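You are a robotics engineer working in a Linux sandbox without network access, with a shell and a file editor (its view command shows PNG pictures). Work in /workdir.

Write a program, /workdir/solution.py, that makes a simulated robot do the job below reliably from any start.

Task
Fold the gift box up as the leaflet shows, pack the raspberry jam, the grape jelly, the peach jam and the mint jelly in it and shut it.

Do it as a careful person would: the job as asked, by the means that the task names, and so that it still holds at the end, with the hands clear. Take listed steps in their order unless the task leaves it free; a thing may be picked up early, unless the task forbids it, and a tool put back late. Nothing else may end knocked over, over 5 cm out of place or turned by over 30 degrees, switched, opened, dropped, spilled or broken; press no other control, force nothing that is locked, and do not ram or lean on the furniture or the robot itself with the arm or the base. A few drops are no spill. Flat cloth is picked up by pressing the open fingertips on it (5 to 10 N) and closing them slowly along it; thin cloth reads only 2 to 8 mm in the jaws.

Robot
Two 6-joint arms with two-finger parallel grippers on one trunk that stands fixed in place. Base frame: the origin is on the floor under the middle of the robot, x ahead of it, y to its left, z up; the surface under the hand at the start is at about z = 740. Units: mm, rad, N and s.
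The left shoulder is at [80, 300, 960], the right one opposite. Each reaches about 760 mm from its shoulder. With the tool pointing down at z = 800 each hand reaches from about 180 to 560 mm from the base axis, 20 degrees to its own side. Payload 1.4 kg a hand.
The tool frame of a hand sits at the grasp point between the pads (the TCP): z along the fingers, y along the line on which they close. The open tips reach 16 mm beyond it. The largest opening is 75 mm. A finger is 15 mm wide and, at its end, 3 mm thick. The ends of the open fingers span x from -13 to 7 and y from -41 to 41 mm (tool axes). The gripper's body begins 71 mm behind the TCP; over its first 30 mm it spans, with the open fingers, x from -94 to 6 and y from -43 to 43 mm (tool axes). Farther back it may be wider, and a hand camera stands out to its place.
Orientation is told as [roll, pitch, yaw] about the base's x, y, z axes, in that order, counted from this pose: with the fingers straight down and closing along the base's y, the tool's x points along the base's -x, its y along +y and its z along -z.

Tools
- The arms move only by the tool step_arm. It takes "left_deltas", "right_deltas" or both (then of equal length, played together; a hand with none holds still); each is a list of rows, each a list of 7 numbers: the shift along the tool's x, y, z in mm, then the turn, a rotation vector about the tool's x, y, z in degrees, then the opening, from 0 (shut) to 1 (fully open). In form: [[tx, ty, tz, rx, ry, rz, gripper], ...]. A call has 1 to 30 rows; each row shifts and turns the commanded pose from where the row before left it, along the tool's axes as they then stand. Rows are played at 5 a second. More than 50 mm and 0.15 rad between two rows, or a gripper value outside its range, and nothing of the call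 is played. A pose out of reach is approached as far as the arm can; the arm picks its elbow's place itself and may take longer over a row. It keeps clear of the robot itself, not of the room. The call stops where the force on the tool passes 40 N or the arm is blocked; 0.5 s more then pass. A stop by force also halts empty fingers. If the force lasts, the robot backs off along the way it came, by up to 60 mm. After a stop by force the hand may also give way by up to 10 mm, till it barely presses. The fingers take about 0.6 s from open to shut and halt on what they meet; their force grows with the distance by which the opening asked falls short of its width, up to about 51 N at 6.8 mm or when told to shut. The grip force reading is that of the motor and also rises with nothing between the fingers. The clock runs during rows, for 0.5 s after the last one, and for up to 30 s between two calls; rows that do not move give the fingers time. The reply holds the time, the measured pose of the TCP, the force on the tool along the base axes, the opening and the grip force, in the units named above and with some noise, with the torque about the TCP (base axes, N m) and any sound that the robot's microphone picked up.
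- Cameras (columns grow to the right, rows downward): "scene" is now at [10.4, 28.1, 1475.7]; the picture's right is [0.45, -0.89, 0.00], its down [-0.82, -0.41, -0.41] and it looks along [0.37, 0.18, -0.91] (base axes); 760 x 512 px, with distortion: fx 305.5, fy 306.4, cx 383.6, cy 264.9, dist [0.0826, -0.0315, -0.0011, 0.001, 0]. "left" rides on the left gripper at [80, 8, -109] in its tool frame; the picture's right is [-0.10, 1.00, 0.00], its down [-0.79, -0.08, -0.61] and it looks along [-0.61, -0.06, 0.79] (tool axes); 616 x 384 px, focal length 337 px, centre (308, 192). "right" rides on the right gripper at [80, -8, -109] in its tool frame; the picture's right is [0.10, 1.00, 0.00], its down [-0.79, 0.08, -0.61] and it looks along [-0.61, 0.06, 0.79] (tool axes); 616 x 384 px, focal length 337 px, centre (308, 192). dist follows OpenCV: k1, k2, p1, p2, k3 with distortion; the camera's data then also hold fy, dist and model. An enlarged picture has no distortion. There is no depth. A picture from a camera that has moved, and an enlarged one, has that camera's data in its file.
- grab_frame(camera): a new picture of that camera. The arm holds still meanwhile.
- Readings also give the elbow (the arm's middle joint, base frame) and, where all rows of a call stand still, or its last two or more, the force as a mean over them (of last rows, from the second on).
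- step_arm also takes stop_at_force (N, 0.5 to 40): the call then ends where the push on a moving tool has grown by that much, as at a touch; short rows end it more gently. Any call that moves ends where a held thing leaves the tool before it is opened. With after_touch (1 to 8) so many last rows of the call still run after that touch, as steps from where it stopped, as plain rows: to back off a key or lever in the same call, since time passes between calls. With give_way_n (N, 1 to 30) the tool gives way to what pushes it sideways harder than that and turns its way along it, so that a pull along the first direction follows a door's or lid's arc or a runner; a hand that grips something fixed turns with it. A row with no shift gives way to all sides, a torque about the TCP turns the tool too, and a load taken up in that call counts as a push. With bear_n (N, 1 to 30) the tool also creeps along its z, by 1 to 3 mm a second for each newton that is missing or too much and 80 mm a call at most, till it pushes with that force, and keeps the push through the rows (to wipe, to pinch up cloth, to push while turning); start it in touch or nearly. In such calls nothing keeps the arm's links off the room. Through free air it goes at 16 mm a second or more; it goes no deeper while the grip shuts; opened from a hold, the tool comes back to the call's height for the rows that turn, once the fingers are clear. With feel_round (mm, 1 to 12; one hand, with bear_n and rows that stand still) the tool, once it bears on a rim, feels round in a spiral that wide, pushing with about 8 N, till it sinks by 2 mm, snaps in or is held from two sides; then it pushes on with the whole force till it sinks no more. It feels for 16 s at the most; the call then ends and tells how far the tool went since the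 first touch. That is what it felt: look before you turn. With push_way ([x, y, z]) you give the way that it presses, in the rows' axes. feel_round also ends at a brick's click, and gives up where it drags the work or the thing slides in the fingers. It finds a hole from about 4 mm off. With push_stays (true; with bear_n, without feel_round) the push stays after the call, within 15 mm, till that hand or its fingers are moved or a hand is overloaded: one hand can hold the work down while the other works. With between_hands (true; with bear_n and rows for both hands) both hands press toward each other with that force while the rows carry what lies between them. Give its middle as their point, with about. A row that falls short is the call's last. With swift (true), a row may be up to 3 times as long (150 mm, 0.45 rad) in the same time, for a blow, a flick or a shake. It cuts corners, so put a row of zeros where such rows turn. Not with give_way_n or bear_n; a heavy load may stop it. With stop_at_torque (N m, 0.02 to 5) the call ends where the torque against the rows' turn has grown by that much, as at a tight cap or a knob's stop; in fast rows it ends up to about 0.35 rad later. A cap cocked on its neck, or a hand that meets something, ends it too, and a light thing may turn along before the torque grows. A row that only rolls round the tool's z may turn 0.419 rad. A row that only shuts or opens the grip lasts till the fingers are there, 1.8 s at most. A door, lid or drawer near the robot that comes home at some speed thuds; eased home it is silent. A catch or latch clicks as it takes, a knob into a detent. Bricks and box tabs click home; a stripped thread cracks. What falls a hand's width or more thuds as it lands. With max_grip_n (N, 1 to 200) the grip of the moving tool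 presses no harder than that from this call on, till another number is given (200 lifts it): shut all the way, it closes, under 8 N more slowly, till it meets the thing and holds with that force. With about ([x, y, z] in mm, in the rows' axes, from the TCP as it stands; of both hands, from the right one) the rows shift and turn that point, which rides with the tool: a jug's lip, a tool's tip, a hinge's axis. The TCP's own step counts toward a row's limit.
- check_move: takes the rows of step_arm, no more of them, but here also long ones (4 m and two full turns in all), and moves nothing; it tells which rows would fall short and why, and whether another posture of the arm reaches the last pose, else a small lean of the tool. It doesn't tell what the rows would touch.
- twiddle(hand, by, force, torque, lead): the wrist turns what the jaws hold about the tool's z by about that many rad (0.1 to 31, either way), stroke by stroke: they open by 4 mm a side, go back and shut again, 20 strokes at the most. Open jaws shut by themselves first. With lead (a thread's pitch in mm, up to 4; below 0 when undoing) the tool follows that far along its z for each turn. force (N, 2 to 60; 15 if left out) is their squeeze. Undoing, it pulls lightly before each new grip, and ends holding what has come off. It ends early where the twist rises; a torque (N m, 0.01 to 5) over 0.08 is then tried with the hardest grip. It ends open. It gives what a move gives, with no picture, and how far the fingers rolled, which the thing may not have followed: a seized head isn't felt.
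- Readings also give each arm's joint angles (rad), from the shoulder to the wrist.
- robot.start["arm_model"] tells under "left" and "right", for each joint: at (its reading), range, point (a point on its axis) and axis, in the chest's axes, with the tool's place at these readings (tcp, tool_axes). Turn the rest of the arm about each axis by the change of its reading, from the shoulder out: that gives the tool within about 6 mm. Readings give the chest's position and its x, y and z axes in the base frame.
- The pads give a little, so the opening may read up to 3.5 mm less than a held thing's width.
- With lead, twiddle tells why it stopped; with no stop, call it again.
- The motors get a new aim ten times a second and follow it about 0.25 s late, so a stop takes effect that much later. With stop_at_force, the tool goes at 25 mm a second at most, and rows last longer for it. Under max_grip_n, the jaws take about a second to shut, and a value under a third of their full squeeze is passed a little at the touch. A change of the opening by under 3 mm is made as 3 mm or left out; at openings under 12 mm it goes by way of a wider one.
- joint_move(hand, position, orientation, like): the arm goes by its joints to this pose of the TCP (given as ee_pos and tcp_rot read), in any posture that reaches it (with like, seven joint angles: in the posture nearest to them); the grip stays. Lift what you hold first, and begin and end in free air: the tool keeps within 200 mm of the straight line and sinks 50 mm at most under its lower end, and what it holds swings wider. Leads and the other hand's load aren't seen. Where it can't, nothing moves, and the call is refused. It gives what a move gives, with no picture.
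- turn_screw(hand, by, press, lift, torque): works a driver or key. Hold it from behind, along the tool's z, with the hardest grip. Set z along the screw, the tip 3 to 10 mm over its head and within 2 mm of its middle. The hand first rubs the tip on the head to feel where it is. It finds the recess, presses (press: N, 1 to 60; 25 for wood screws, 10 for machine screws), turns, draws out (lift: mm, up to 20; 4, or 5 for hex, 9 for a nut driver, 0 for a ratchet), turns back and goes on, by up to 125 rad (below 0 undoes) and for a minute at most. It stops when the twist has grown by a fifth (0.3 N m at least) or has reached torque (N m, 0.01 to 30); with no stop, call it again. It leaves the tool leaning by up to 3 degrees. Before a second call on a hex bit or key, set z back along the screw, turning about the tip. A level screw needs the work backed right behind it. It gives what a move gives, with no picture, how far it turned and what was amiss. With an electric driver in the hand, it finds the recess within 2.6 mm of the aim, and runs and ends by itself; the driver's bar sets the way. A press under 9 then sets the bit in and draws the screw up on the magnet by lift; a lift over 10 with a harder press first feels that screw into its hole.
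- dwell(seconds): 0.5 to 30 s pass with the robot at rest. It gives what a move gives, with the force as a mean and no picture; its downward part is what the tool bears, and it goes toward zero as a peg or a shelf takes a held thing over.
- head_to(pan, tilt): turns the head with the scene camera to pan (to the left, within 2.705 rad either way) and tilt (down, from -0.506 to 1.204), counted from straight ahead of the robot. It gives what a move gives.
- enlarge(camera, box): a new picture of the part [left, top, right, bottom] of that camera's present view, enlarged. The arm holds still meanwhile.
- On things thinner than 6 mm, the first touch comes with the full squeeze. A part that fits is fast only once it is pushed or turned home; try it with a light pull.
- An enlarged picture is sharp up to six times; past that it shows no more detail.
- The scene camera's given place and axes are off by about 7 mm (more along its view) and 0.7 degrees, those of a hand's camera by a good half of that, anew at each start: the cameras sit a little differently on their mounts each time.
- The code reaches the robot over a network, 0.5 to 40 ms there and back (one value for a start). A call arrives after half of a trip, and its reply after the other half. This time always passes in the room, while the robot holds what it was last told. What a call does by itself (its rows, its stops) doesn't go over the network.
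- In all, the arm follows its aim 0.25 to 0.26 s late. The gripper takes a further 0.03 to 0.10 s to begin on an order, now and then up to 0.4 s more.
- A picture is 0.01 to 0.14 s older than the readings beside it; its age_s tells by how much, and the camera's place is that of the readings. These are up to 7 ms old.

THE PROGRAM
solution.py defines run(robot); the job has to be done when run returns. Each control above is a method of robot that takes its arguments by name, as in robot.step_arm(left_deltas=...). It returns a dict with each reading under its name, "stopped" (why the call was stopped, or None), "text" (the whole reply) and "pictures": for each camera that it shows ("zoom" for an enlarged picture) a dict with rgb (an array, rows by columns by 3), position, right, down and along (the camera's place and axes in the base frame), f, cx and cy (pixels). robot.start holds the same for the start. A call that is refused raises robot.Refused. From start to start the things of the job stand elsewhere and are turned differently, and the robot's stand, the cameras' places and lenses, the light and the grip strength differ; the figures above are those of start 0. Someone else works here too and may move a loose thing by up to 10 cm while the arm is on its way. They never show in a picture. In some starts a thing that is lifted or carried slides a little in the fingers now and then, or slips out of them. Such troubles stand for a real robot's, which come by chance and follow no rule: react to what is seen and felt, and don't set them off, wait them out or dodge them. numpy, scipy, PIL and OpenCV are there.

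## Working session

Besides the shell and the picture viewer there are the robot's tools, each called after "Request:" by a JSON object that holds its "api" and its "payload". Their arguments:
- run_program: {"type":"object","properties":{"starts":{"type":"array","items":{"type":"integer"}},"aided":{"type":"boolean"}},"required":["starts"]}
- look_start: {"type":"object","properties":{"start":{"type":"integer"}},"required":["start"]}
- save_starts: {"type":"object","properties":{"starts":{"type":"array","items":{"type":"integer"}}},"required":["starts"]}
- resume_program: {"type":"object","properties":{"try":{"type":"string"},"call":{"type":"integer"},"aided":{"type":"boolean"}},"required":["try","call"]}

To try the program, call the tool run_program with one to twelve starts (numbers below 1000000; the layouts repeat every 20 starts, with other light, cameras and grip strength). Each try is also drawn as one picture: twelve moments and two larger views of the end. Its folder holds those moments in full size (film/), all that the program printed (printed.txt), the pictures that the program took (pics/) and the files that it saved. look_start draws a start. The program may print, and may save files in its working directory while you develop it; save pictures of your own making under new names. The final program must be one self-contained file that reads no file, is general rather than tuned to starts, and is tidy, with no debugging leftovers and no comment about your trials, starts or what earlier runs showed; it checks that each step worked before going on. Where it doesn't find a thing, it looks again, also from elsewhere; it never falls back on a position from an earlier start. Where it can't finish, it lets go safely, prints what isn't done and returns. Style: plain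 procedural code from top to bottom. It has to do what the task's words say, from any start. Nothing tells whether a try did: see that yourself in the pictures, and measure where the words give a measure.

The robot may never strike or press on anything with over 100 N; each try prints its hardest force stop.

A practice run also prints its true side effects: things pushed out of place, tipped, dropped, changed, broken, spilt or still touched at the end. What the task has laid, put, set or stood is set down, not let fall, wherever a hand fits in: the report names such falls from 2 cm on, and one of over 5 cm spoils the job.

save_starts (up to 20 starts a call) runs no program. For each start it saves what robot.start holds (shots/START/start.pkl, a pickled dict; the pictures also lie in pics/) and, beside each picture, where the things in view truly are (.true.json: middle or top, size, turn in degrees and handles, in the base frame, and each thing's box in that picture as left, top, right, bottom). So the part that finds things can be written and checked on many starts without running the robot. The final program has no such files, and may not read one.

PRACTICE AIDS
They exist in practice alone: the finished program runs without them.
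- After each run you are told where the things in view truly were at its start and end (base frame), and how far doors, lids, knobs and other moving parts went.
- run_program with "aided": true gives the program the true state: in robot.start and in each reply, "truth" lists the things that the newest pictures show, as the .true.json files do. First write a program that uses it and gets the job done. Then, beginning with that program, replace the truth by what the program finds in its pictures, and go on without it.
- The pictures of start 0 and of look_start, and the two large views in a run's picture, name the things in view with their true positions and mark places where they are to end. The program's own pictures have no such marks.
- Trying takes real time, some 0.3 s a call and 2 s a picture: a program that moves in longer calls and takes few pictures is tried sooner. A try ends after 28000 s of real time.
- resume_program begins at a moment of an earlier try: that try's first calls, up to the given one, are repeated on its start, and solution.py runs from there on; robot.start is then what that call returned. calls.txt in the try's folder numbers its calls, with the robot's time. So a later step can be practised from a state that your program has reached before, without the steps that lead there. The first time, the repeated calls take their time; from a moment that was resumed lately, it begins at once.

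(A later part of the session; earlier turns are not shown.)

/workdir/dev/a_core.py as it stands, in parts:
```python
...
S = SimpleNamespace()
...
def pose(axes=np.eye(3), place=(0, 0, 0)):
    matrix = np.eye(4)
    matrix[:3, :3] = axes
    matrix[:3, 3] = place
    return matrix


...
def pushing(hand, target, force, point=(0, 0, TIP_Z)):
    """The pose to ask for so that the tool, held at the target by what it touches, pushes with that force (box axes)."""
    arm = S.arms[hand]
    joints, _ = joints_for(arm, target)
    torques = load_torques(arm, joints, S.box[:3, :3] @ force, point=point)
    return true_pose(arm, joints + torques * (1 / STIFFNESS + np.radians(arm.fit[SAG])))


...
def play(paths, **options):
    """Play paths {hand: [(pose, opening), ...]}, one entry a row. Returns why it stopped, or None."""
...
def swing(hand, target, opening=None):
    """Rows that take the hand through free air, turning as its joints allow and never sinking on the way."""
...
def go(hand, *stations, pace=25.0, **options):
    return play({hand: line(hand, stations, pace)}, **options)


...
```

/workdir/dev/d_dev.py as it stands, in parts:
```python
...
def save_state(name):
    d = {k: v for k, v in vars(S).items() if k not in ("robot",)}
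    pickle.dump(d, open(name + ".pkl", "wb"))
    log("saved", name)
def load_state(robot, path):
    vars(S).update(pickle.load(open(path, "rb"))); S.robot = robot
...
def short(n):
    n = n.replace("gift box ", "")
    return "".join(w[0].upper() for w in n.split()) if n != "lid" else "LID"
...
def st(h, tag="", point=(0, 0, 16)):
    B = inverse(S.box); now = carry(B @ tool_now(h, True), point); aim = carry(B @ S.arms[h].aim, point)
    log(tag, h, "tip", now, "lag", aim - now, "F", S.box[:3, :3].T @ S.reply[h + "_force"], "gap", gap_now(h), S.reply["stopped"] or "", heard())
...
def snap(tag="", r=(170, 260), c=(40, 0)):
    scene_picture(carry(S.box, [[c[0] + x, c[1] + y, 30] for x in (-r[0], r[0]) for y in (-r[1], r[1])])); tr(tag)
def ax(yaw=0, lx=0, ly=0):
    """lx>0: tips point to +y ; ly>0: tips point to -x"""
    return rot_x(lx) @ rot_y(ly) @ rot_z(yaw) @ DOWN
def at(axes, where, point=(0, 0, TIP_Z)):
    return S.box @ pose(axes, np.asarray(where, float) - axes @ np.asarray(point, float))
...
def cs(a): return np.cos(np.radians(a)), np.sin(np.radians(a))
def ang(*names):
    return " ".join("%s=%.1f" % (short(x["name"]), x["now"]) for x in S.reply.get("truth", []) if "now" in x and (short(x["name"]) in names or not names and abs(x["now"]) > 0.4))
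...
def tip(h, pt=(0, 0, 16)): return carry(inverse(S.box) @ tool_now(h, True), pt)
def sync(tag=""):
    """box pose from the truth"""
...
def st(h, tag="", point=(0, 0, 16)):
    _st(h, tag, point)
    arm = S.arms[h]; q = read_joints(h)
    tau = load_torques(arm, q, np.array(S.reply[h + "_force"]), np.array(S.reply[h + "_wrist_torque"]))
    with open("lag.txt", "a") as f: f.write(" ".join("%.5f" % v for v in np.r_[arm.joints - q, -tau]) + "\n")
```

```bash
cd /workdir && cat dev/b_vision.py dev/d_dev.py dev/x_front.py dev/x.py dev/off.py b.sh l.sh
```

```text
# ---------------------------------------------------------------- cameras

# The left half of the flat blank's outline, from the thumb notch round to the tuck flap.
HALF_OUTLINE = [
    (-95.8, 0), (-96.6, 4), (-98.8, 7.4), (-102.2, 9.7), (-106.2, 10.5), (-106.2, 121.3), (-104.5, 121.3),
    (-104, 132.5), (-88.8, 157.5), (-48.8, 157.5), (-45, 154), (-43.3, 154), (-43.3, 189.5), (-39.5, 189.5),
    (-36.3, 258.3), (-9, 258.3), (-8, 261.3), (8, 261.3), (9, 258.3), (36.3, 258.3), (39.5, 189.5), (43.3, 189.5),
    (43.3, 154), (45, 154), (48.8, 157.5), (88.8, 157.5), (104, 132.5), (104.5, 121.3), (109, 121.3), (112.5, 131),
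    (120, 143.5), (131, 156), (142.5, 168.5), (160.5, 168.5), (180, 113.3), (186.5, 113.3), (186.5, 108), (224, 108),
    (234, 105.5), (241, 99), (244.5, 90), (245, 84)]
OUTLINE = np.array(HALF_OUTLINE + [(x, -y) for x, y in HALF_OUTLINE[:0:-1]], float)
CARD = 3.0
TIP_CORNERS = np.array([[6.2, 39.0, TIP_Z], [6.2, -39.0, TIP_Z]])


def along_outline(corners, step):
    """Points spread along a clockwise outline, and the outward direction at each."""
    points, normals = [], []
    for a, b in zip(corners, np.roll(corners, -1, 0)):
        count = max(1, int(np.linalg.norm(b - a) / step))
        direction = unit(b - a)
        points += [a + (k + 0.5) / count * (b - a) for k in range(count)]
        normals += [[-direction[1], direction[0]]] * count
    return np.array(points), np.array(normals)


def told_pose(picture):
    return pose(nearest_rotation(np.array([picture["right"], picture["down"], picture["along"]]).T), picture["position"])


def project(picture, camera, points):
    """Pixel coordinates (a pixel's middle is at a half) of points, for a camera at that pose."""
    local = carry(inverse(camera), points)
    depth = np.maximum(local[..., 2], 1.0)
    x, y = local[..., 0] / depth, local[..., 1] / depth
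    if picture.get("dist") is not None:
        k1, k2, p1, p2, k3 = picture["dist"]
        r = np.minimum(x * x + y * y, 2.6)
        gain = 1 + r * (k1 + r * (k2 + r * k3))
        x, y = x * gain + 2 * p1 * x * y + p2 * (r + 2 * x * x), y * gain + p1 * (r + 2 * y * y) + 2 * p2 * x * y
    return np.stack([picture["cx"] + picture["f"] * x, picture["cy"] + picture.get("fy", picture["f"]) * y], -1)


def on_level(picture, camera, pixels, height):
    """Where the rays through pixels of an undistorted picture meet a level plane."""
    pixels = np.asarray(pixels, float)
    rays = np.concatenate([(pixels - [picture["cx"], picture["cy"]]) / picture["f"], np.ones_like(pixels[..., :1])], -1)
    rays = rays @ camera[:3, :3].T
    return camera[:3, 3] + rays * (height - camera[2, 3]) / np.minimum(rays[..., 2:], -1e-3)


def sample(image, pixels, outside=0.0):
    return map_coordinates(image, [pixels[..., 1] - 0.5, pixels[..., 0] - 0.5], order=1, cval=outside)


def redness(picture):
    """Positive on card, negative on the green table, near zero on the robot and the walls."""
    rgb = picture["rgb"].astype(np.float32)
    return cv2.GaussianBlur((rgb[..., 0] - rgb[..., 1]) / (rgb.mean(2) + 10), (0, 0), 0.8)


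def hand_eye(arm, fit=None):
    fit = arm.fit if fit is None else fit
    return arm.eye @ pose(turn(np.radians(fit[EYE_TURN])), fit[EYE_SHIFT])


def hand_picture(hand):
    """A new picture of a hand's camera, with the camera's true pose under "at"."""
    S.reply = {**S.reply, **S.robot.grab_frame(camera=hand)}
    picture, arm = dict(S.reply["pictures"][hand]), S.arms[hand]
    if arm.eye is None:
        arm.eye = inverse(read_pose(hand)) @ told_pose(picture)
    picture["at"] = tool_now(hand) @ hand_eye(arm)
    return picture


def scene_picture(points=None):
    """A new picture of the head's camera, enlarged round the points if there are any."""
    if points is None:
        reply = S.robot.grab_frame(camera="scene")
        S.wide = picture = dict(reply["pictures"]["scene"])
    else:
        pixels = project(S.wide, S.wide["at"], points)
        size = np.array(S.wide["rgb"].shape[1::-1], float)
        half = min(max(np.ptp(pixels, axis=0) / size), 1) * size / 2
        middle = np.clip((pixels.min(0) + pixels.max(0)) / 2, half, size - half)
        reply = S.robot.enlarge(camera="scene", box=[int(v) for v in np.r_[middle - half, middle + half]])
        picture = dict(reply["pictures"]["zoom"])
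    S.reply = {**S.reply, **reply}
    picture["at"] = told_pose(picture) @ S.scene_error
    return picture


def from_above(picture, image, xs, ys, height):
    """The image redrawn on a level grid: rows along xs, columns along ys."""
    grid = np.stack(np.meshgrid(xs, ys, [height], indexing="ij"), -1)[:, :, 0]
    pixels = (project(picture, picture["at"], grid) - 0.5).astype(np.float32)
    return cv2.remap(image, pixels[..., 0], pixels[..., 1], cv2.INTER_LINEAR)


def spot_blank(picture):
    """Rough pose of the flat blank anywhere on the table, and how well it matches (0 to 1)."""
    cell = 4.0
    xs, ys = np.arange(-150, 950, cell), np.arange(-750, 750, cell)
    view = np.clip(from_above(picture, redness(picture), xs, ys, TABLE + CARD) / 0.15, -1, 1)
    best = (-1, None)
    for yaw in np.arange(-46, 47, 2.0):
        corners = OUTLINE @ rot_z(yaw)[:2, :2].T / cell + 75
        inside = cv2.fillPoly(np.zeros((151, 151), np.uint8), [np.int32(corners[:, ::-1] * 16)], 1, shift=4)
        kernel = np.ones((9, 9), np.uint8)
        model = 2.0 * inside - cv2.dilate(inside, kernel) - 0.8 * cv2.erode(inside, kernel)
        score = cv2.matchTemplate(view, model.astype(np.float32), cv2.TM_CCORR) / np.abs(model).sum()
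        row, column = np.unravel_index(score.argmax(), score.shape)
        if score.max() > best[0]:
            best = (score.max(), flat_pose(xs[row + 75], ys[column + 75], yaw))
    return best[1], best[0]


def nudged(camera, change):
    """The camera turned about itself (300 units a radian) and shifted."""
    return pose(turn(change[:3] / 300) @ camera[:3, :3], camera[:3, 3] + change[3:])


def fit_camera(picture, camera):
    """Pose of the camera in the flat blank's frame, from a guess. Also how sure it is, and the edge points seen."""
    points, normals = along_outline(OUTLINE, 2.0)
    red = redness(picture)
    rgb = picture["rgb"].astype(np.float32)
    near = np.ones((7, 7), np.uint8)
    border = (cv2.dilate(np.uint8((red > 0.08) & (rgb[..., 1] > 1.1 * rgb[..., 2])), near)
              & cv2.dilate(np.uint8(red < -0.08), near)
              & (np.uint8(red > 0) - cv2.erode(np.uint8(red > 0), np.ones((3, 3), np.uint8))))
    pixels = np.argwhere(border)[::4, ::-1] + 0.5
    if len(pixels) < 30:
        return camera, np.zeros((6, 6)), 0
    tree, change = cKDTree(points), np.zeros(6)

    def on_blank(change):
        return on_level(picture, nudged(camera, change), pixels, 2.0)[:, :2]

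    for reach in (20, 20, 14, 10, 10, 7, 5, 4, 3, 2, 2, 1, 1):
        distance, index = tree.query(on_blank(change))
        close = distance < 3 * reach + 2
        change = least_squares(
            lambda c: np.r_[((on_blank(c) - points[index]) * normals[index]).sum(1)[close], 0.05 * c],
            change, loss="cauchy", f_scale=reach / 1.5, max_nfev=6).x
    for reach in (6, 5):
        camera = nudged(camera, change)
        facing = ((camera[:2, 3] - points) * normals).sum(1) > 0
        edge = np.c_[points, np.where(facing, 0, CARD)]
        spots = project(picture, camera, edge)
        run = project(picture, camera, edge + np.c_[normals[:, 1], -normals[:, 0], np.zeros(len(edge))]) - spots
        across = unit(np.c_[run[:, 1], -run[:, 0]] + 1e-9)
        steps = np.arange(-reach, reach + 0.01, 0.25)
        probes = spots[:, None] + steps[:, None] * across[:, None]
        colour, profile = sample(red, probes), sample(rgb[..., 1] - rgb[..., 0], probes)
        seen = (colour[:, :4].mean(1) > 0.08) & (colour[:, -4:].mean(1) < -0.08)
        low, high = profile[:, :4].mean(1, keepdims=True), profile[:, -4:].mean(1, keepdims=True)
        found = spots + across * (reach + 0.125 - 0.25 * np.clip((profile - low) / (high - low + 1e-6), 0, 1).sum(1))[:, None]
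        result = least_squares(
            lambda c: np.r_[((project(picture, nudged(camera, c), edge) - found) * across).sum(1)[seen], 0.02 * c],
            np.zeros(6), loss="cauchy", f_scale=0.5)
        change = result.x
    return nudged(camera, change), result.jac.T @ result.jac / 4, int((np.abs(result.fun[:-6]) < 1).sum())


def find_fingertips(picture, eye):
    """Pixels of the open fingers' outer corners, or None where they don't stand out."""
    found = []
    for u, v in project(picture, eye, TIP_CORNERS):
        left, top = int(u - 35), int(v - 35)
        patch = picture["rgb"][top:top + 80, left:left + 70, 1].astype(np.float32)
        patch = cv2.GaussianBlur(cv2.resize(patch, None, fx=4, fy=4, interpolation=cv2.INTER_CUBIC), (0, 0), 1.5)
        _, labels = cv2.connectedComponents(np.uint8(patch < (np.percentile(patch[-60:], 15) + np.median(patch[:40])) / 2))
        rows, columns = np.nonzero(labels == np.bincount(labels[-1], minlength=2)[1:].argmax() + 1)
        if len(rows) < 1500 or rows.min() < 8:
            return None
        found.append([left + (columns[rows < rows.min() + 8].mean() + 0.5) / 4, top + rows.min() / 4])
    return np.array(found)


# ---------------------------------------------------------------- calibration

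def refit_arm(arm):
    """Fit the arm's errors to the views that its camera has had of the blank and of its own fingertips."""
    def misses(fit):
        parts = [(fit - USUAL) / SPREAD]
        eye = hand_eye(arm, fit)
        for joints, torques, seen, weight in arm.views:
            camera = true_pose(arm, joints, fit, torques) @ eye
            parts.append(weight @ np.r_[300 * rotvec(camera[:3, :3] @ seen[:3, :3].T), camera[:3, 3] - seen[:3, 3]])
        if arm.tips is not None:
            parts.append((project(arm.lens, eye, TIP_CORNERS) - arm.tips).ravel() / 0.5)
        return np.concatenate(parts)

    result = least_squares(misses, arm.fit, x_scale=SPREAD, loss="soft_l1", f_scale=2.0, max_nfev=12)
    arm.fit = result.x
    return np.linalg.norm(result.fun[24:24 + 6 * len(arm.views)].reshape(-1, 6), axis=1)


def view_blank(hand):
    """Add a view of the flat blank to the hand's calibration. Tells whether it was of use."""
    arm = S.arms[hand]
    picture = hand_picture(hand)
    camera, sureness, count = fit_camera(picture, inverse(S.box) @ picture["at"])
    tips = find_fingertips(picture, hand_eye(arm, USUAL))
    if tips is not None:
        arm.tip_views = getattr(arm, "tip_views", []) + [tips]
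        arm.lens, arm.tips = picture, np.median(arm.tip_views, axis=0)
    if count < 120:
        return False
    to_room = np.kron(np.eye(2), S.box[:3, :3])
    doubt = to_room @ np.linalg.inv(sureness) @ to_room.T + np.diag([0.5, 0.5, 0.5, 0.6, 0.6, 0.6]) ** 2
    joints = read_joints(hand)
    arm.views.append((joints, weight_torques(arm, joints), S.box @ camera, np.linalg.cholesky(np.linalg.inv(doubt)).T))
    misses = refit_arm(arm)
    arm.aim = true_pose(arm, arm.joints)
    log(hand, "view", count, "misses", misses, "tips", None if tips is None else tips.ravel())
    return True


def viewing_pose(hand, yaw, lean_x, lean_y, spot, height):
    """A pose at that height from which the hand's camera sees the spot of the box just above its fingertips."""
    side = SIDE[hand]
    axes = rot_x(side * lean_x) @ rot_y(lean_y) @ rot_z(side * yaw) @ DOWN
    ray, eye = axes @ unit([-0.45, 0, 0.89]), axes @ [80, 0, -109]
    target = carry(S.box, [spot[0], side * spot[1], 0])
    return pose(axes, target - ray * (height + eye[2]) / -ray[2] - eye)


VIEWS = [(0, 0, 0, (40, 90), 210), (-60, 0, 0, (40, 90), 160), (-100, -10, 0, (20, 130), 130),
         (-45, 15, -25, (20, 110), 130), (0, -40, 0, (0, 130), 130), (40, 0, 15, (40, 120), 130),
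         (0, 0, -10, (60, 140), 110), (-80, -25, 15, (-30, 90), 130), (-20, 0, 0, (-20, -60), 150)]


def park_pose(hand):
    return pose(rot_z(-20 * SIDE[hand]) @ DOWN, [230, 450 * SIDE[hand], 960])


def park(*hands):
    play({hand: swing(hand, park_pose(hand), 1.0) for hand in hands})


def survey_blank():
    """Find the flat blank with the head's camera and trim that camera's pose by it."""
    S.scene_error = np.eye(4)
    S.robot.head_to(pan=0.0, tilt=1.12)
    S.box, match = spot_blank(scene_picture())
    picture = scene_picture(carry(S.box, [[x, y, 0] for x in (-125, 265) for y in (-280, 280)]))
    camera, _, count = fit_camera(picture, inverse(S.box) @ picture["at"])
    seen = picture["at"] @ inverse(camera)
    S.box = flat_pose(seen[0, 3], seen[1, 3], yaw_of(seen))
    S.scene_error = inverse(picture["at"]) @ S.box @ camera
    S.wide["at"] = S.wide["at"] @ S.scene_error
    log("blank", S.box[:3, 3], yaw_of(S.box), match, count)


def calibrate(hand):
    arm = S.arms[hand]
    for view in VIEWS:
        target = viewing_pose(hand, *view)
        joints, miss = joints_for(arm, target, arm.zero * [0, 1, 1, 1, 1, 0])
        if miss < 1 and target[0, 3] > 190:
            fly(hand, target, 1.0)
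            view_blank(hand)
        else:
            log("skip", view, target[:3, 3], miss)
    park(hand)


import pickle, time, os
np.set_printoptions(precision=1, suppress=True, linewidth=200)
LOG = []
def log(*a):
    s = "%6.1f " % S.reply["t"] + " ".join(("%.2f" % x if isinstance(x, float) else str(x)) for x in a)
    with open("log.txt", "a") as f: f.write(s + "\n")
def save_state(name):
    d = {k: v for k, v in vars(S).items() if k not in ("robot",)}
    pickle.dump(d, open(name + ".pkl", "wb"))
    log("saved", name)
def load_state(robot, path):
    vars(S).update(pickle.load(open(path, "rb"))); S.robot = robot
def reuse(robot, path):
    """take an earlier calibration of the same start"""
    begin(robot); old = pickle.load(open("/workdir/runs/" + path + ".pkl", "rb"))
    for k in ("box", "scene_error", "wide"): setattr(S, k, old[k])
    for h in HANDS:
        for k in ("fit", "eye"): setattr(S.arms[h], k, getattr(old["arms"][h], k))
        take_stock(h)
    S.robot.head_to(pan=0.0, tilt=1.12)
def short(n):
    n = n.replace("gift box ", "")
    return "".join(w[0].upper() for w in n.split()) if n != "lid" else "LID"
def tr(tag=""):
    t = S.reply.get("truth", [])
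    b = [x for x in t if x["name"] == "gift box"]
    log(tag, "TRUTH", (b[0]["centre"], b[0]["yaw"], b[0]["tilt"]) if b else "", " ".join("%s=%.0f" % (short(x["name"]), x["now"]) for x in sorted(t, key=lambda x: x["name"]) if "now" in x))
def st(h, tag="", point=(0, 0, 16)):
    B = inverse(S.box); now = carry(B @ tool_now(h, True), point); aim = carry(B @ S.arms[h].aim, point)
    log(tag, h, "tip", now, "lag", aim - now, "F", S.box[:3, :3].T @ S.reply[h + "_force"], "gap", gap_now(h), S.reply["stopped"] or "", heard())
def heard():
    s = [l for l in S.heard.split("\n") if not l.startswith(("t:", "left_", "right_", "chest", "head", "left joints", "right joints"))]
    S.heard = ""
    return " | ".join(x[:150] for x in s if x.strip())
def snap(tag="", r=(170, 260), c=(40, 0)):
    scene_picture(carry(S.box, [[c[0] + x, c[1] + y, 30] for x in (-r[0], r[0]) for y in (-r[1], r[1])])); tr(tag)
def ax(yaw=0, lx=0, ly=0):
    """lx>0: tips point to +y ; ly>0: tips point to -x"""
    return rot_x(lx) @ rot_y(ly) @ rot_z(yaw) @ DOWN
def at(axes, where, point=(0, 0, TIP_Z)):
    return S.box @ pose(axes, np.asarray(where, float) - axes @ np.asarray(point, float))
def jl(h):
    arm = S.arms[h]; q = read_joints(h); tool, P, A = chain(arm, q)
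    J = np.vstack([np.cross(A, tool[:3, 3] - P).T / 1000, A.T])
    tau = J.T @ np.r_[S.reply[h + "_force"], S.reply[h + "_wrist_torque"]]
    log(h, "dq(mrad)", (arm.joints - q) * 1000, "tau(cNm)", -tau * 100)
    return arm.joints - q, -tau

def cs(a): return np.cos(np.radians(a)), np.sin(np.radians(a))
def ang(*names):
    return " ".join("%s=%.1f" % (short(x["name"]), x["now"]) for x in S.reply.get("truth", []) if "now" in x and (short(x["name"]) in names or not names and abs(x["now"]) > 0.4))
def sync_box():
    """box pose from the truth, carried into the calibrated frame"""
    t = {x["name"]: x for x in S.reply["truth"]}; t0 = {x["name"]: x for x in S.robot.start["truth"]}
def tip(h, pt=(0, 0, 16)): return carry(inverse(S.box) @ tool_now(h, True), pt)
def sync(tag=""):
    """box pose from the truth"""
    scene_picture()
    t = {x["name"]: x for x in S.reply["truth"]}; b = t["gift box"]
    yaws = [b["yaw"] + 90 if b["yaw"] < 0 else b["yaw"] - 90]
    for n in ("gift box front wall", "gift box back wall"):
        if n in t: yaws.append(np.degrees(np.arctan(-t[n]["axis"][0] / t[n]["axis"][1])))
    S.box = flat_pose(b["centre"][0], b["centre"][1], np.mean(yaws)); tr(tag)
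    for x in S.reply["truth"]:
        if "now" in x: S.A[short(x["name"])] = x["now"]
S.A = {}
_st = st
def st(h, tag="", point=(0, 0, 16)):
    _st(h, tag, point)
    arm = S.arms[h]; q = read_joints(h)
    tau = load_torques(arm, q, np.array(S.reply[h + "_force"]), np.array(S.reply[h + "_wrist_torque"]))
    with open("lag.txt", "a") as f: f.write(" ".join("%.5f" % v for v in np.r_[arm.joints - q, -tau]) + "\n")
def both(f, pace=25.0, spin=7.0, **o):
    return play({h: line(h, f(h, SIDE[h]), pace, spin) for h in HANDS}, **o)
def wall_pose(h, tilt, gap, x=-36.5, z=3, force=None, share=1, lean=10):
    s = SIDE[h]; pt = (6, s * gap / 2, 16)
    T = at(rot_y(tilt) @ ax(-90 * s, -lean * s), (x, 108 * s, z), pt)
    return T if force is None else pushing(h, T, force, (6, share * s * gap / 2, 16))
def rep(tag):
    for h in HANDS: st(h, "%s %s grip %s" % (tag, ang("FW"), S.reply[h + "_grip_force"]), (6, SIDE[h] * gap_now(h) / 2, 16))
def pinch_lift(N=22, release=True):
    both(lambda h, s: [(wall_pose(h, -2, 75, -35.5, 40), 1), wall_pose(h, -2, 75, -35.5, 8), (wall_pose(h, -2, 75, -35.5, 0), 1, 4)], max_grip_n=200); rep("touch")
    both(lambda h, s: [wall_pose(h, -2, 75, -35.5, 3, [0, 0, -N], 0.4)], 8); rep("down")
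    both(lambda h, s: [(wall_pose(h, -2, 70, -35.5, 3, [0, 0, -N], 0.4), 0)], max_grip_n=12); rep("grip")
    g0 = {h: gap_now(h) for h in HANDS}
    for a, d in ((8, 3.2), (16, 3.2), (28, 6.3), (38, 6.3)):
        both(lambda h, s: [(wall_pose(h, a, g0[h] - d + 3, -35.5 - (d - 3) * 0.7, 3, [2, 0, -N]), (g0[h] - d) / 75)], 12, 4, max_grip_n=200); rep(str(a))
    if release: both(lambda h, s: [(wall_pose(h, 38, 65, -38, 3, [0, 0, -8]), 1), wall_pose(h, 38, 75, -34, 8), wall_pose(h, 20, 75, -36, 50)]); sync("rel")

def flat(h, theta, Y=60, depth=6, force=None):
    s = SIDE[h]; R = rot_y(theta - 90) @ ax(-90 * s, 0); c, sn = cs(theta)
    T = at(R, (-41.5 - depth * c, Y * s, 1.5 + depth * sn))
    return T if force is None else pushing(h, T, force)
def run(robot):
    reuse(robot, "006_start2/cal")
    play({h: swing(h, wall_pose(h, -2, 75, -36, 60), 1) for h in HANDS})
    pinch_lift(); pinch_lift(18, False)
    h = "right"
    go(h, (wall_pose(h, 38, 65, -38, 3, [0, 0, -6]), 1), wall_pose(h, 38, 75, -37, 8), wall_pose(h, 0, 75, -38, 8), (wall_pose(h, 0, 75, -38, 3, [0, 0, -8]), 1, 5)); rep("regrip")
    for g in (55, 42, 30):
        go(h, (wall_pose(h, 0, g, -38, 3, [0, 0, -12]), g / 75)); rep("close %d" % g)
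    go("left", (wall_pose("left", 38, 65, -38, 3, [0, 0, -6]), 1), wall_pose("left", 38, 75, -34, 8), wall_pose("left", 20, 75, -30, 90)); park("left")
    for g in (18, 8, 0):
        go(h, (wall_pose(h, 0, max(g, 3), -39, 3, [0, 0, -12]), g / 75)); st(h, "close %d %s" % (g, ang("FW")))
    hand_picture(h)
    save_state("s")
def both(f, pace=25.0, spin=7.0, **o):
    return play({h: line(h, f(h, SIDE[h]), pace, spin) for h in HANDS}, **o)
def wall_pose(h, tilt, gap, x=-36.5, z=3, force=None, share=1, lean=10):
    s = SIDE[h]; pt = (6, s * gap / 2, 16)
    T = at(rot_y(tilt) @ ax(-90 * s, -lean * s), (x, 108 * s, z), pt)
    return T if force is None else pushing(h, T, force, (6, share * s * gap / 2, 16))
def rep(tag):
    for h in HANDS: st(h, "%s %s grip %s" % (tag, ang("FW"), S.reply[h + "_grip_force"]), (6, SIDE[h] * gap_now(h) / 2, 16))
def pinch_lift(N=22, release=True):
    both(lambda h, s: [(wall_pose(h, -2, 75, -35.5, 40), 1), wall_pose(h, -2, 75, -35.5, 8), (wall_pose(h, -2, 75, -35.5, 0), 1, 4)], max_grip_n=200); rep("touch")
    both(lambda h, s: [wall_pose(h, -2, 75, -35.5, 3, [0, 0, -N], 0.4)], 8); rep("down")
    both(lambda h, s: [(wall_pose(h, -2, 70, -35.5, 3, [0, 0, -N], 0.4), 0)], max_grip_n=12); rep("grip")
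    g0 = {h: gap_now(h) for h in HANDS}
    for a, d in ((8, 3.2), (16, 3.2), (28, 6.3), (38, 6.3)):
        both(lambda h, s: [(wall_pose(h, a, g0[h] - d + 3, -35.5 - (d - 3) * 0.7, 3, [2, 0, -N]), (g0[h] - d) / 75)], 12, 4, max_grip_n=200); rep(str(a))
    if release: both(lambda h, s: [(wall_pose(h, 38, 65, -38, 3, [0, 0, -8]), 1), wall_pose(h, 38, 75, -34, 8), wall_pose(h, 20, 75, -36, 50)]); sync("rel")

def flat(h, theta, Y=60, depth=6, force=None):
    s = SIDE[h]; R = rot_y(theta - 90) @ ax(-90 * s, 0); c, sn = cs(theta)
    T = at(R, (-41.5 - depth * c, Y * s, 1.5 + depth * sn))
    return T if force is None else pushing(h, T, force)

def run(robot):
    load_state(robot, "/workdir/runs/022_start2/s.pkl"); S.A = {}
    h = "right"; sync()
    def let():
        for g in (20, 45, 70): go(h, (wall_pose(h, 0, g, -39, 3, [0, 0, -8]), g / 75))
        hand_picture(h); st(h, "open " + ang("FW"))
    def shut():
        for g in (42, 30, 18, 8, 0): go(h, (wall_pose(h, 0, max(g, 3), -40, 3, [0, 0, -12]), g / 75))
        st(h, "shut " + ang("FW"))
    let(); robot.dwell(seconds=5); hand_picture(h); st(h, "5s " + ang("FW"))
    shut(); robot.dwell(seconds=10); let()
    for t in (20, 35):
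        shut(); go(h, wall_pose(h, t, 3, -40, 3, [0, 0, -12])); st(h, "bent %s %s" % (ang("FW"), S.reply[h + "_wrist_torque"]))
        go(h, wall_pose(h, 0, 3, -40, 3, [0, 0, -12])); st(h, "back %s %s" % (ang("FW"), S.reply[h + "_wrist_torque"])); let()
    save_state("s")
import pickle, sys, numpy as np
exec(open('/workdir/dev/a_core.py').read()); exec(open('/workdir/dev/b_vision.py').read()); exec(open('/workdir/dev/d_dev.py').read())
class Fake: pass
def offline(start=2, box=(384,-2,0)):
    r=Fake(); r.start=pickle.load(open('/workdir/shots/%d/start.pkl'%start,'rb')); begin(r); S.box=flat_pose(*box)
def log(*a): print(*a)
def reach(h,T):
    arm=S.arms[h]; q,m=joints_for(arm,T,arm.zero*[0,1,1,1,1,0]); q,m=joints_for(arm,T,q); return q,m
cd /workdir; cat dev/a_core.py dev/b_vision.py $(ls dev/c_*.py 2>/dev/null) dev/d_dev.py dev/${1:-x}.py > solution.py; python3 -c "import ast;ast.parse(open('solution.py').read())"; date
cd /workdir; d=$(ls -d runs/* | tail -1); date +%T; echo $d; cut -c1-${1:-230} $d/log.txt; tail -n 5 $d/printed.txt; tail -1 $d/calls.txt
```

View /workdir/start0/pics/000_scene.png

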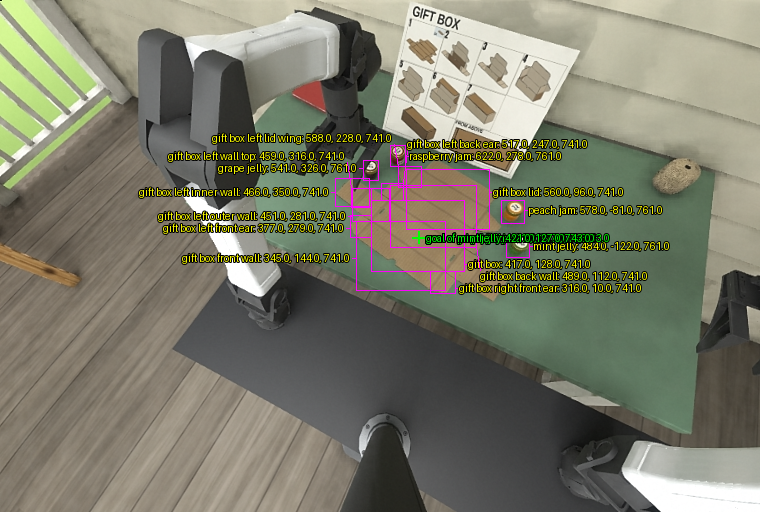

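```bash
cd /workdir && ls pics start0/pics shots/0 shots/0/pics runs/023_start2 runs/001_start0/pics && python3 -c "
import json,glob
for f in glob.glob('shots/2/pics/*scene*.true.json'):
    d=json.load(open(f))
    for x in (d if isinstance(d,list) else d.values()): print(x)
" && cat runs/023_start2/log.txt | cut -c1-200
```

```text
pics:

runs/001_start0/pics:
000_left.json
000_left.png
000_right.json
000_right.png
000_scene.json
000_scene.png
001_zoom.json
001_zoom.png
002_zoom.json
002_zoom.png
003_zoom.json
003_zoom.png
004_zoom.json
004_zoom.png
005_zoom.json
005_zoom.png
006_zoom.json
006_zoom.png

runs/023_start2:
calls.txt
film
film.png
lag.txt
log.txt
pics
printed.txt
s.pkl
solution.py

shots/0:
pics
start.pkl

shots/0/pics:
000_left.json
000_left.png
000_left.true.json
000_right.json
000_right.png
000_right.true.json
000_scene.json
000_scene.png
000_scene.true.json

start0/pics:
000_left.json
000_left.png
000_right.json
000_right.png
000_scene.json
000_scene.png
0.0
[{'name': 'gift box', 'centre': [384.0, -2.0, 741.0], 'size': [246.0, 83.0, 3.0], 'yaw': -88.0, 'tilt': 0, 'foot_top_z': [740.0, 743.0], 'box': [318, 289, 441, 331]}, {'name': 'raspberry jam', 'centre': [479.0, 220.0, 761.0], 'size': [43.0, 43.0, 42.0], 'yaw': -178.0, 'tilt': 0, 'foot_top_z': [740.0, 782.0], 'box': [262, 253, 286, 279]}, {'name': 'gift box inside', 'top': [388.0, -2.0, 743.0], 'size': [202.0, 56.0], 'yaw': -88.0}, {'name': 'grape jelly', 'centre': [597.0, 288.0, 761.0], 'size': [43.0, 43.0, 42.0], 'yaw': 22.0, 'tilt': 0, 'foot_top_z': [740.0, 782.0]}, {'name': 'peach jam', 'centre': [460.0, -335.0, 761.0], 'size': [43.0, 43.0, 42.0], 'yaw': -1.0, 'tilt': 0, 'foot_top_z': [740.0, 782.0], 'box': [523, 257, 549, 284]}, {'name': 'mint jelly', 'centre': [593.0, -352.0, 761.0], 'size':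 [43.0, 43.0, 42.0], 'yaw': -43.0, 'tilt': 0, 'foot_top_z': [740.0, 782.0], 'box': [521, 208, 543, 233]}, {'name': 'gift box left outer wall', 'centre': [379.0, 154.0, 741.0], 'moves': 'turns', 'axis': [1.0, 0.03, 0.0], 'pivot': [380.0, 121.0, 741.0], 'now': -0.0, 'shut_open': [90.0, 0.0], 'box': [285, 293, 320, 333]}, {'name': 'gift box left wall top', 'centre': [378.0, 190.0, 741.0], 'moves': 'turns', 'axis': [1.0, 0.03, 0.0], 'pivot': [378.0, 186.0, 741.0], 'now': -0.0, 'shut_open': [90.0, 0.0], 'box': [281, 295, 288, 331]}, {'name': 'gift box left front ear', 'centre': [308.0, 133.0, 741.0], 'handles': [[311.0, 145.0, 741.0]], 'moves': 'turns', 'axis': [1.0, 0.03, 0.0], 'pivot': [306.0, 116.0, 741.0], 'now': -0.0, 'shut_open': [90.0, 0.0], 'box': [299, 332, 319, 362]}, {'name': 'gift box left inner wall', 'centre': [377.0, 224.0, 741.0], 'handles': [[377.0, 249.0, 741.0]], 'moves': 'turns', 'axis': [1.0, 0.03, 0.0], 'pivot': [378.0, 193.0, 741.0], 'now': -0.0, 'shut_open': [90.0, 0.0], 'box': [250, 296, 285, 331]}, {'name': 'gift box left back ear', 'centre': [452.0, 138.0, 741.0], 'handles': [[448.0, 149.0, 741.0]], 'moves': 'turns', 'axis': [1.0, 0.03, 0.0], 'pivot': [455.0, 120.0, 741.0], 'now': 0.0, 'shut_open': [90.0, 0.0], 'box': [303, 268, 323, 293]}, {'name': 'gift box right front ear', 'centre': [316.0, -142.0, 741.0], 'handles': [[319.0, -154.0, 741.0]], 'moves': 'turns', 'axis': [-1.0, -0.03, 0.0], 'pivot': [312.0, -124.0, 741.0], 'now': -0.0, 'shut_open': [90.0, 0.0], 'box': [439, 326, 462, 356]}, {'name': 'gift box left lid wing', 'centre': [525.0, 137.0, 741.0], 'handles': [[535.0, 162.0, 741.0]], 'moves': 'turns', 'axis': [1.0, 0.03, 0.0], 'pivot': [525.0, 114.0, 741.0], 'now': 0.0, 'shut_open': [90.0, 0.0], 'box': [307, 240, 327, 266]}, {'name': 'gift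 box front wall', 'centre': [310.0, -4.0, 741.0], 'moves': 'turns', 'axis': [-0.03, 1.0, 0.0], 'pivot': [342.0, -3.0, 741.0], 'now': -0.0, 'shut_open': [90.0, 0.0], 'box': [318, 325, 444, 363]}, {'name': 'gift box right outer wall', 'centre': [388.0, -158.0, 741.0], 'moves': 'turns', 'axis': [-1.0, -0.03, 0.0], 'pivot': [387.0, -125.0, 741.0], 'now': -0.0, 'shut_open': [90.0, 0.0], 'box': [436, 287, 474, 326]}, {'name': 'gift box right wall top', 'centre': [389.0, -194.0, 741.0], 'moves': 'turns', 'axis': [-1.0, -0.03, 0.0], 'pivot': [389.0, -190.0, 741.0], 'now': -0.0, 'shut_open': [90.0, 0.0], 'box': [467, 289, 476, 323]}]
  39.0  TRUTH ([376.0, -1.0, 742.0], -88.0, 0) BW=-0 FW=91 LFE=-0 LOW=0 LID=0 RBE=0 RFE=0 RIW=-0 RLW=0 ROW=0 RWT=-0
  41.8 open FW=46.0 right tip [-72.3 -99.8   4.1] lag [-13.7  -6.7  -3.8] F [-0.1  0.8 11.7] gap 69.70  
  41.8 5s FW=46.0 right tip [-72.3 -99.8   4.1] lag [-13.7  -6.7  -3.8] F [-0.1  0.8 11.7] gap 69.70  
  52.7 shut FW=89.6 right tip [ -45.5 -102.5    3.4] lag [-6.1 -3.9 -5.2] F [-2.1  0.5 17.9] gap 2.20  
  66.4 open FW=51.4 right tip [ -78.2 -101.1    4.7] lag [-7.8 -5.4 -4.3] F [-3.4  1.2 19.3] gap 70.00  
  71.7 shut FW=91.4 right tip [ -49.  -102.4    3.7] lag [-2.6 -4.  -5.5] F [-3.   1.3 17.8] gap 2.40  
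  72.9 bent FW=108.0 [-0.17, -1.02, 0.06] right tip [ -50.  -104.     4.7] lag [ 20.5   4.4 -10.6] F [-6.   2.6 14.6] gap 2.60  
  74.0 back FW=91.7 [-0.06, 0.02, -0.04] right tip [ -46.9 -100.9    4.5] lag [-4.7 -5.5 -6.3] F [ 0.1  1.1 22.6] gap 2.20  
  76.7 open FW=55.9 right tip [ -80.9 -100.6    5.5] lag [-5.1 -5.8 -5.1] F [-2.6  1.3 19.8] gap 69.50  
  81.8 shut FW=91.1 right tip [ -49.7 -102.1    3.5] lag [-1.9 -4.2 -5.3] F [-3.   1.9 17.6] gap 2.20  
  83.2 bent FW=109.5 [0.44, -2.34, -0.06] right tip [ -49.8 -105.9   20. ] lag [ 33.5   9.3 -37. ] F [-2.4  0.4 32.2] gap 2.90  
  84.6 back FW=92.0 [-0.34, 0.03, 0.03] right tip [ -47.9 -102.7    5.1] lag [-3.8 -3.6 -6.9] F [-0.7  3.1 20.7] gap 2.20  
  87.8 open FW=59.2 right tip [ -70.6 -100.7    4.5] lag [-15.4  -5.7  -4.1] F [ 0.9  0.4 11.5] gap 70.20  
  87.8 saved s
```

```bash
cd /workdir && python3 dev/mont.py 2 760 runs/001_start0/pics/001_zoom.png runs/001_start0/pics/002_zoom.png runs/001_start0/pics/003_zoom.png runs/001_start0/pics/004_zoom.png && cat dev/mont.py
```

```text
import sys,glob
from PIL import Image,ImageDraw
def mont(files,cols=2,w=760,out='/tmp/a.png'):
    ims=[Image.open(f).convert('RGB') for f in files]; h=max(int(i.height*w/i.width) for i in ims)
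    W=Image.new('RGB',(w*cols,h*((len(ims)+cols-1)//cols)))
    for i,x in enumerate(ims):
        x=x.resize((w,int(x.height*w/x.width)),Image.LANCZOS); ImageDraw.Draw(x).text((3,3),files[i].split('/')[-1],fill=(255,255,0)); W.paste(x,((i%cols)*w,(i//cols)*h))
    W.save(out)
if __name__=='__main__':
    mont(sys.argv[3:],int(sys.argv[1]),int(sys.argv[2]))
```

View /tmp/a.png

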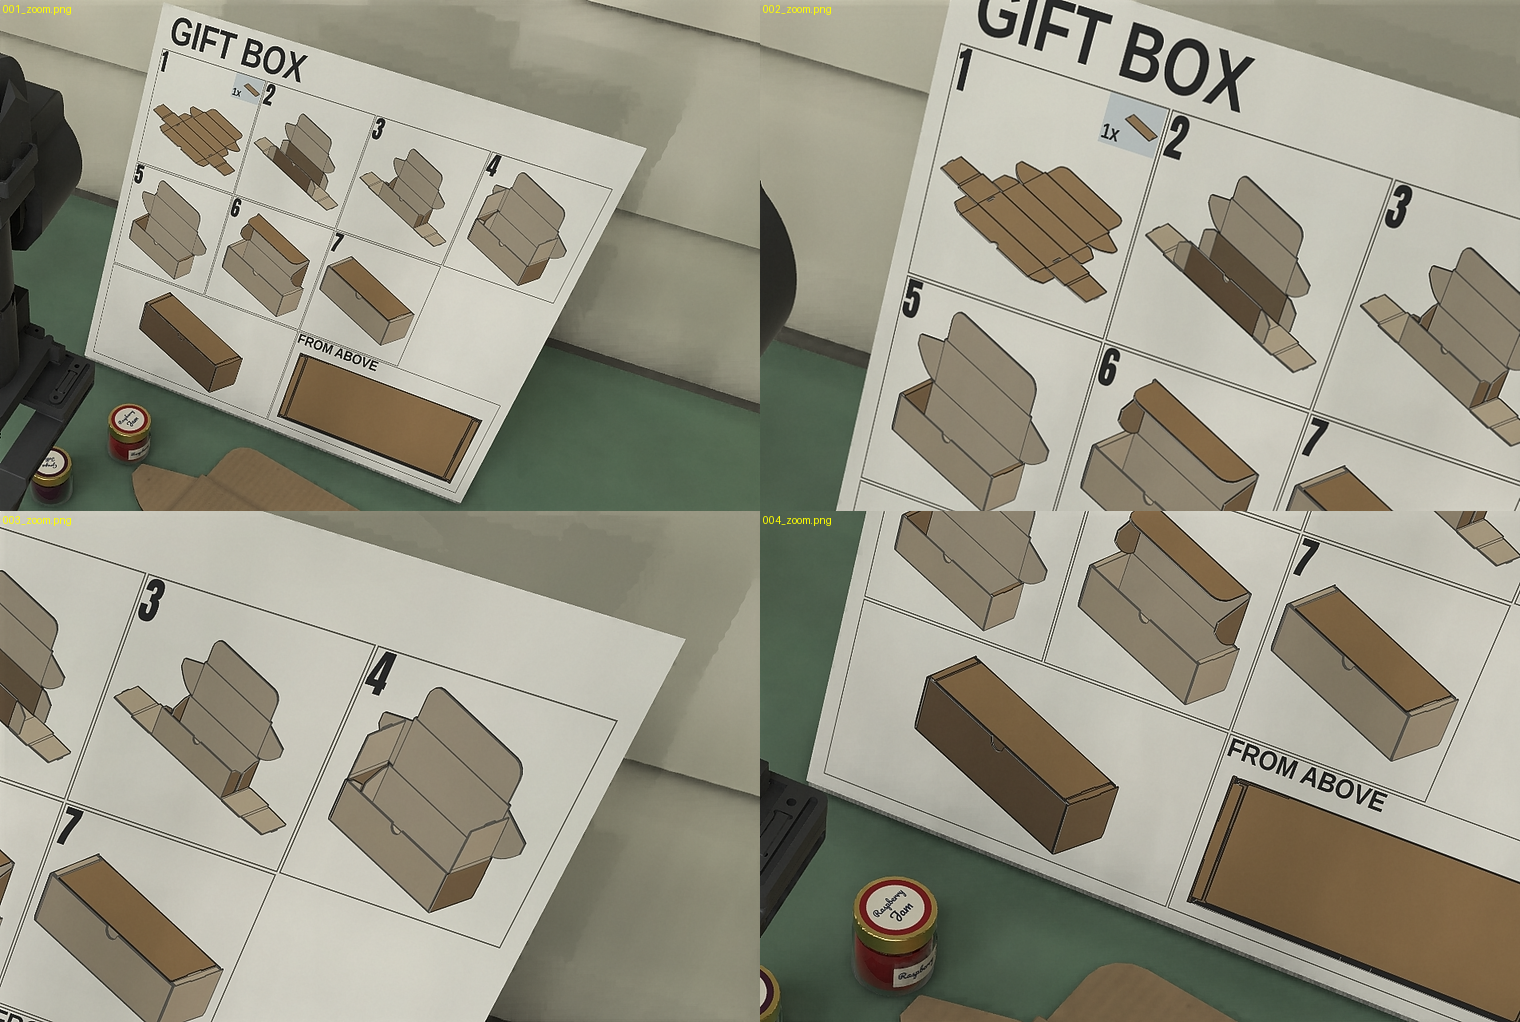

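```bash
cd /workdir && cat > dev/x.py <<'EOF'
def run(robot):
    load_state(robot, "/workdir/runs/023_start2/s.pkl"); S.A = {}
    h = "right"; sync()
    go(h, pose(place=[0, 0, 100]) @ S.arms[h].aim)
    L = lambda z, f=None: at(ax(-20, 0), (62, 70, z)) if f is None else pushing("left", at(ax(-20, 0), (62, 70, z)), f)
    R = ax(90, 15)
    play({"left": swing("left", L(80), 1), h: swing(h, at(R, (-105, -80, 100)), 0)})
    go("left", L(10), (L(0), 1, 4)); go("left", L(3, [0, 0, -28]), pace=8); st("left", "hold")
    go(h, at(R, (-95, -80, 45)))
    st(h, "start")
    def P(a, r=52):
        c, s = cs(a); return np.array([-41.5 - r * c - 3 * s, -80, 1.5 + r * s - 2 * c])
    off = np.zeros(3)
    for a in (70, 80, 90, 100, 110, 120, 130, 140, 150, 160, 168, 175):
        for k in range(2):
            go(h, at(R, P(a) + off), pace=8)
            err = P(a) - tip(h); off = off + 0.8 * err
            if S.reply["stopped"]: break
        st(h, "a=%d %s" % (a, ang("FW")))
        if a in (90, 130, 160): snap()
        if S.reply["stopped"] or np.linalg.norm(off) > 80: break
    snap("end")
    go(h, at(R, tip(h)), pace=10)
    a = [x["now"] for x in S.reply["truth"] if short(x["name"]) == "FW"][0]
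    go(h, *[at(R, P(b)) for b in np.arange(a, 55, -10)], at(R, (-95, -80, 100)), pace=10)
    snap("free"); st(h, "free")
    robot.dwell(seconds=20); snap("20s")
    save_state("s")
EOF
sh b.sh
```

```text
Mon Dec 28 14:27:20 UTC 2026
```

Request:
{"api": "resume_program", "payload": {"try": "023_start2", "call": 67, "aided": true}}

```text
start 2: the program ran to its end; ended at 143 s after 37 calls; force stops 1, the hardest at 40 N; side effects: gift is still touched; gift left side is still touched; picture: runs/024_start2/film.png
truly, at the start (base frame, mm): gift box middle [384.0, -2.0, 741.0], turned -88.0 degrees; raspberry jam middle [479.0, 220.0, 761.0], turned -178.0 degrees; gift box inside top [388.0, -2.0, 743.0], turned -88.0 degrees; grape jelly middle [597.0, 288.0, 761.0], turned 22.0 degrees; peach jam middle [460.0, -335.0, 761.0], turned -1.0 degrees; mint jelly middle [593.0, -352.0, 761.0], turned -43.0 degrees; gift box left outer wall middle [379.0, 154.0, 741.0], turned to -0.0 degrees (shut 90.0, open 0.0); gift box left wall top middle [378.0, 190.0, 741.0], turned to -0.0 degrees (shut 90.0, open 0.0); gift box left front ear middle [308.0, 133.0, 741.0], turned to -0.0 degrees (shut 90.0, open 0.0); gift box left inner wall middle [377.0, 224.0, 741.0], turned to -0.0 degrees (shut 90.0, open 0.0); gift box left back ear middle [452.0, 138.0, 741.0], turned to 0.0 degrees (shut 90.0, open 0.0); gift box right front ear middle [316.0, -142.0, 741.0], turned to -0.0 degrees (shut 90.0, open 0.0); gift box left lid wing middle [525.0, 137.0, 741.0], turned to 0.0 degrees (shut 90.0, open 0.0); gift box front wall middle [310.0, -4.0, 741.0], turned to -0.0 degrees (shut 90.0, open 0.0); gift box right outer wall middle [388.0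, -158.0, 741.0], turned to -0.0 degrees (shut 90.0, open 0.0); gift box right wall top middle [389.0, -194.0, 741.0], turned to -0.0 degrees (shut 90.0, open 0.0)
truly, at the end (base frame, mm): gift box middle [396.0, -29.0, 741.0], turned -79.0 degrees; raspberry jam middle [479.0, 220.0, 761.0], turned -178.0 degrees; gift box inside top [400.0, -28.0, 743.0], turned -79.0 degrees; mint jelly middle [593.0, -352.0, 761.0], turned -43.0 degrees; gift box left outer wall middle [367.0, 124.0, 741.0], turned to -0.0 degrees (shut 90.0, open 0.0); gift box left back ear middle [441.0, 120.0, 742.0], turned to 0.2 degrees (shut 90.0, open 0.0); gift box left front ear middle [319.0, 97.0, 770.0], turned to -0.4 degrees (shut 90.0, open 0.0); gift box left wall top middle [361.0, 160.0, 742.0], turned to 0.4 degrees (shut 90.0, open 0.0); gift box left inner wall middle [354.0, 194.0, 742.0], turned to 0.0 degrees (shut 90.0, open 0.0); gift box left lid wing middle [513.0, 130.0, 742.0], turned to 0.0 degrees (shut 90.0, open 0.0); gift box back wall middle [469.0, -16.0, 742.0], turned to 0.0 degrees (shut 90.0, open 0.0); gift box front wall middle [344.0, -39.0, 772.0], turned to 69.5 degrees (shut 90.0, open 0.0); gift box right front ear middle [370.0, -174.0, 770.0], turned to -0.0 degrees (shut 90.0, open 0.0); gift box lid middle [540.0, -2.0, 742.0], turned to -0.0 degrees (shut 90.0, open 0.0); gift box right outer wall middle [424.0, -182.0, 742.0], turned to 0.2 degrees (shut 90.0, open 0.0); gift box tuck flap middle [607.0, 10.0, 742.0], turned to 0.0 degrees (shut 90.0, open 0.0)
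truly, parts that move: gift box left outer wall turns from 90 (shut) to 0 (open) degrees: -0 at the start, -0 to 1.3 on the way, -0 at the end; gift box left wall top turns from 90 (shut) to 0 (open) degrees: -0 at the start, -0 to 0.5 on the way, 0.4 at the end; gift box left front ear turns from 90 (shut) to 0 (open) degrees: -0 at the start, -0.4 to -0 on the way, -0.4 at the end; gift box left inner wall turns from 90 (shut) to 0 (open) degrees: -0 at the start, -0 to 0.1 on the way, 0 at the end; gift box left back ear turns from 90 (shut) to 0 (open) degrees: 0 at the start, 0 to 0.2 on the way, 0.2 at the end; gift box right front ear turns from 90 (shut) to 0 (open) degrees: -0 at the start, -0 to 0.3 on the way, -0 at the end; gift box left lid wing turns from 90 (shut) to 0 (open) degrees: 0 at the start, 0 to 0 on the way, 0 at the end; gift box front wall turns from 90 (shut) to 0 (open) degrees: -0 at the start, -0 to 121.5 on the way, 69.5 at the end
```

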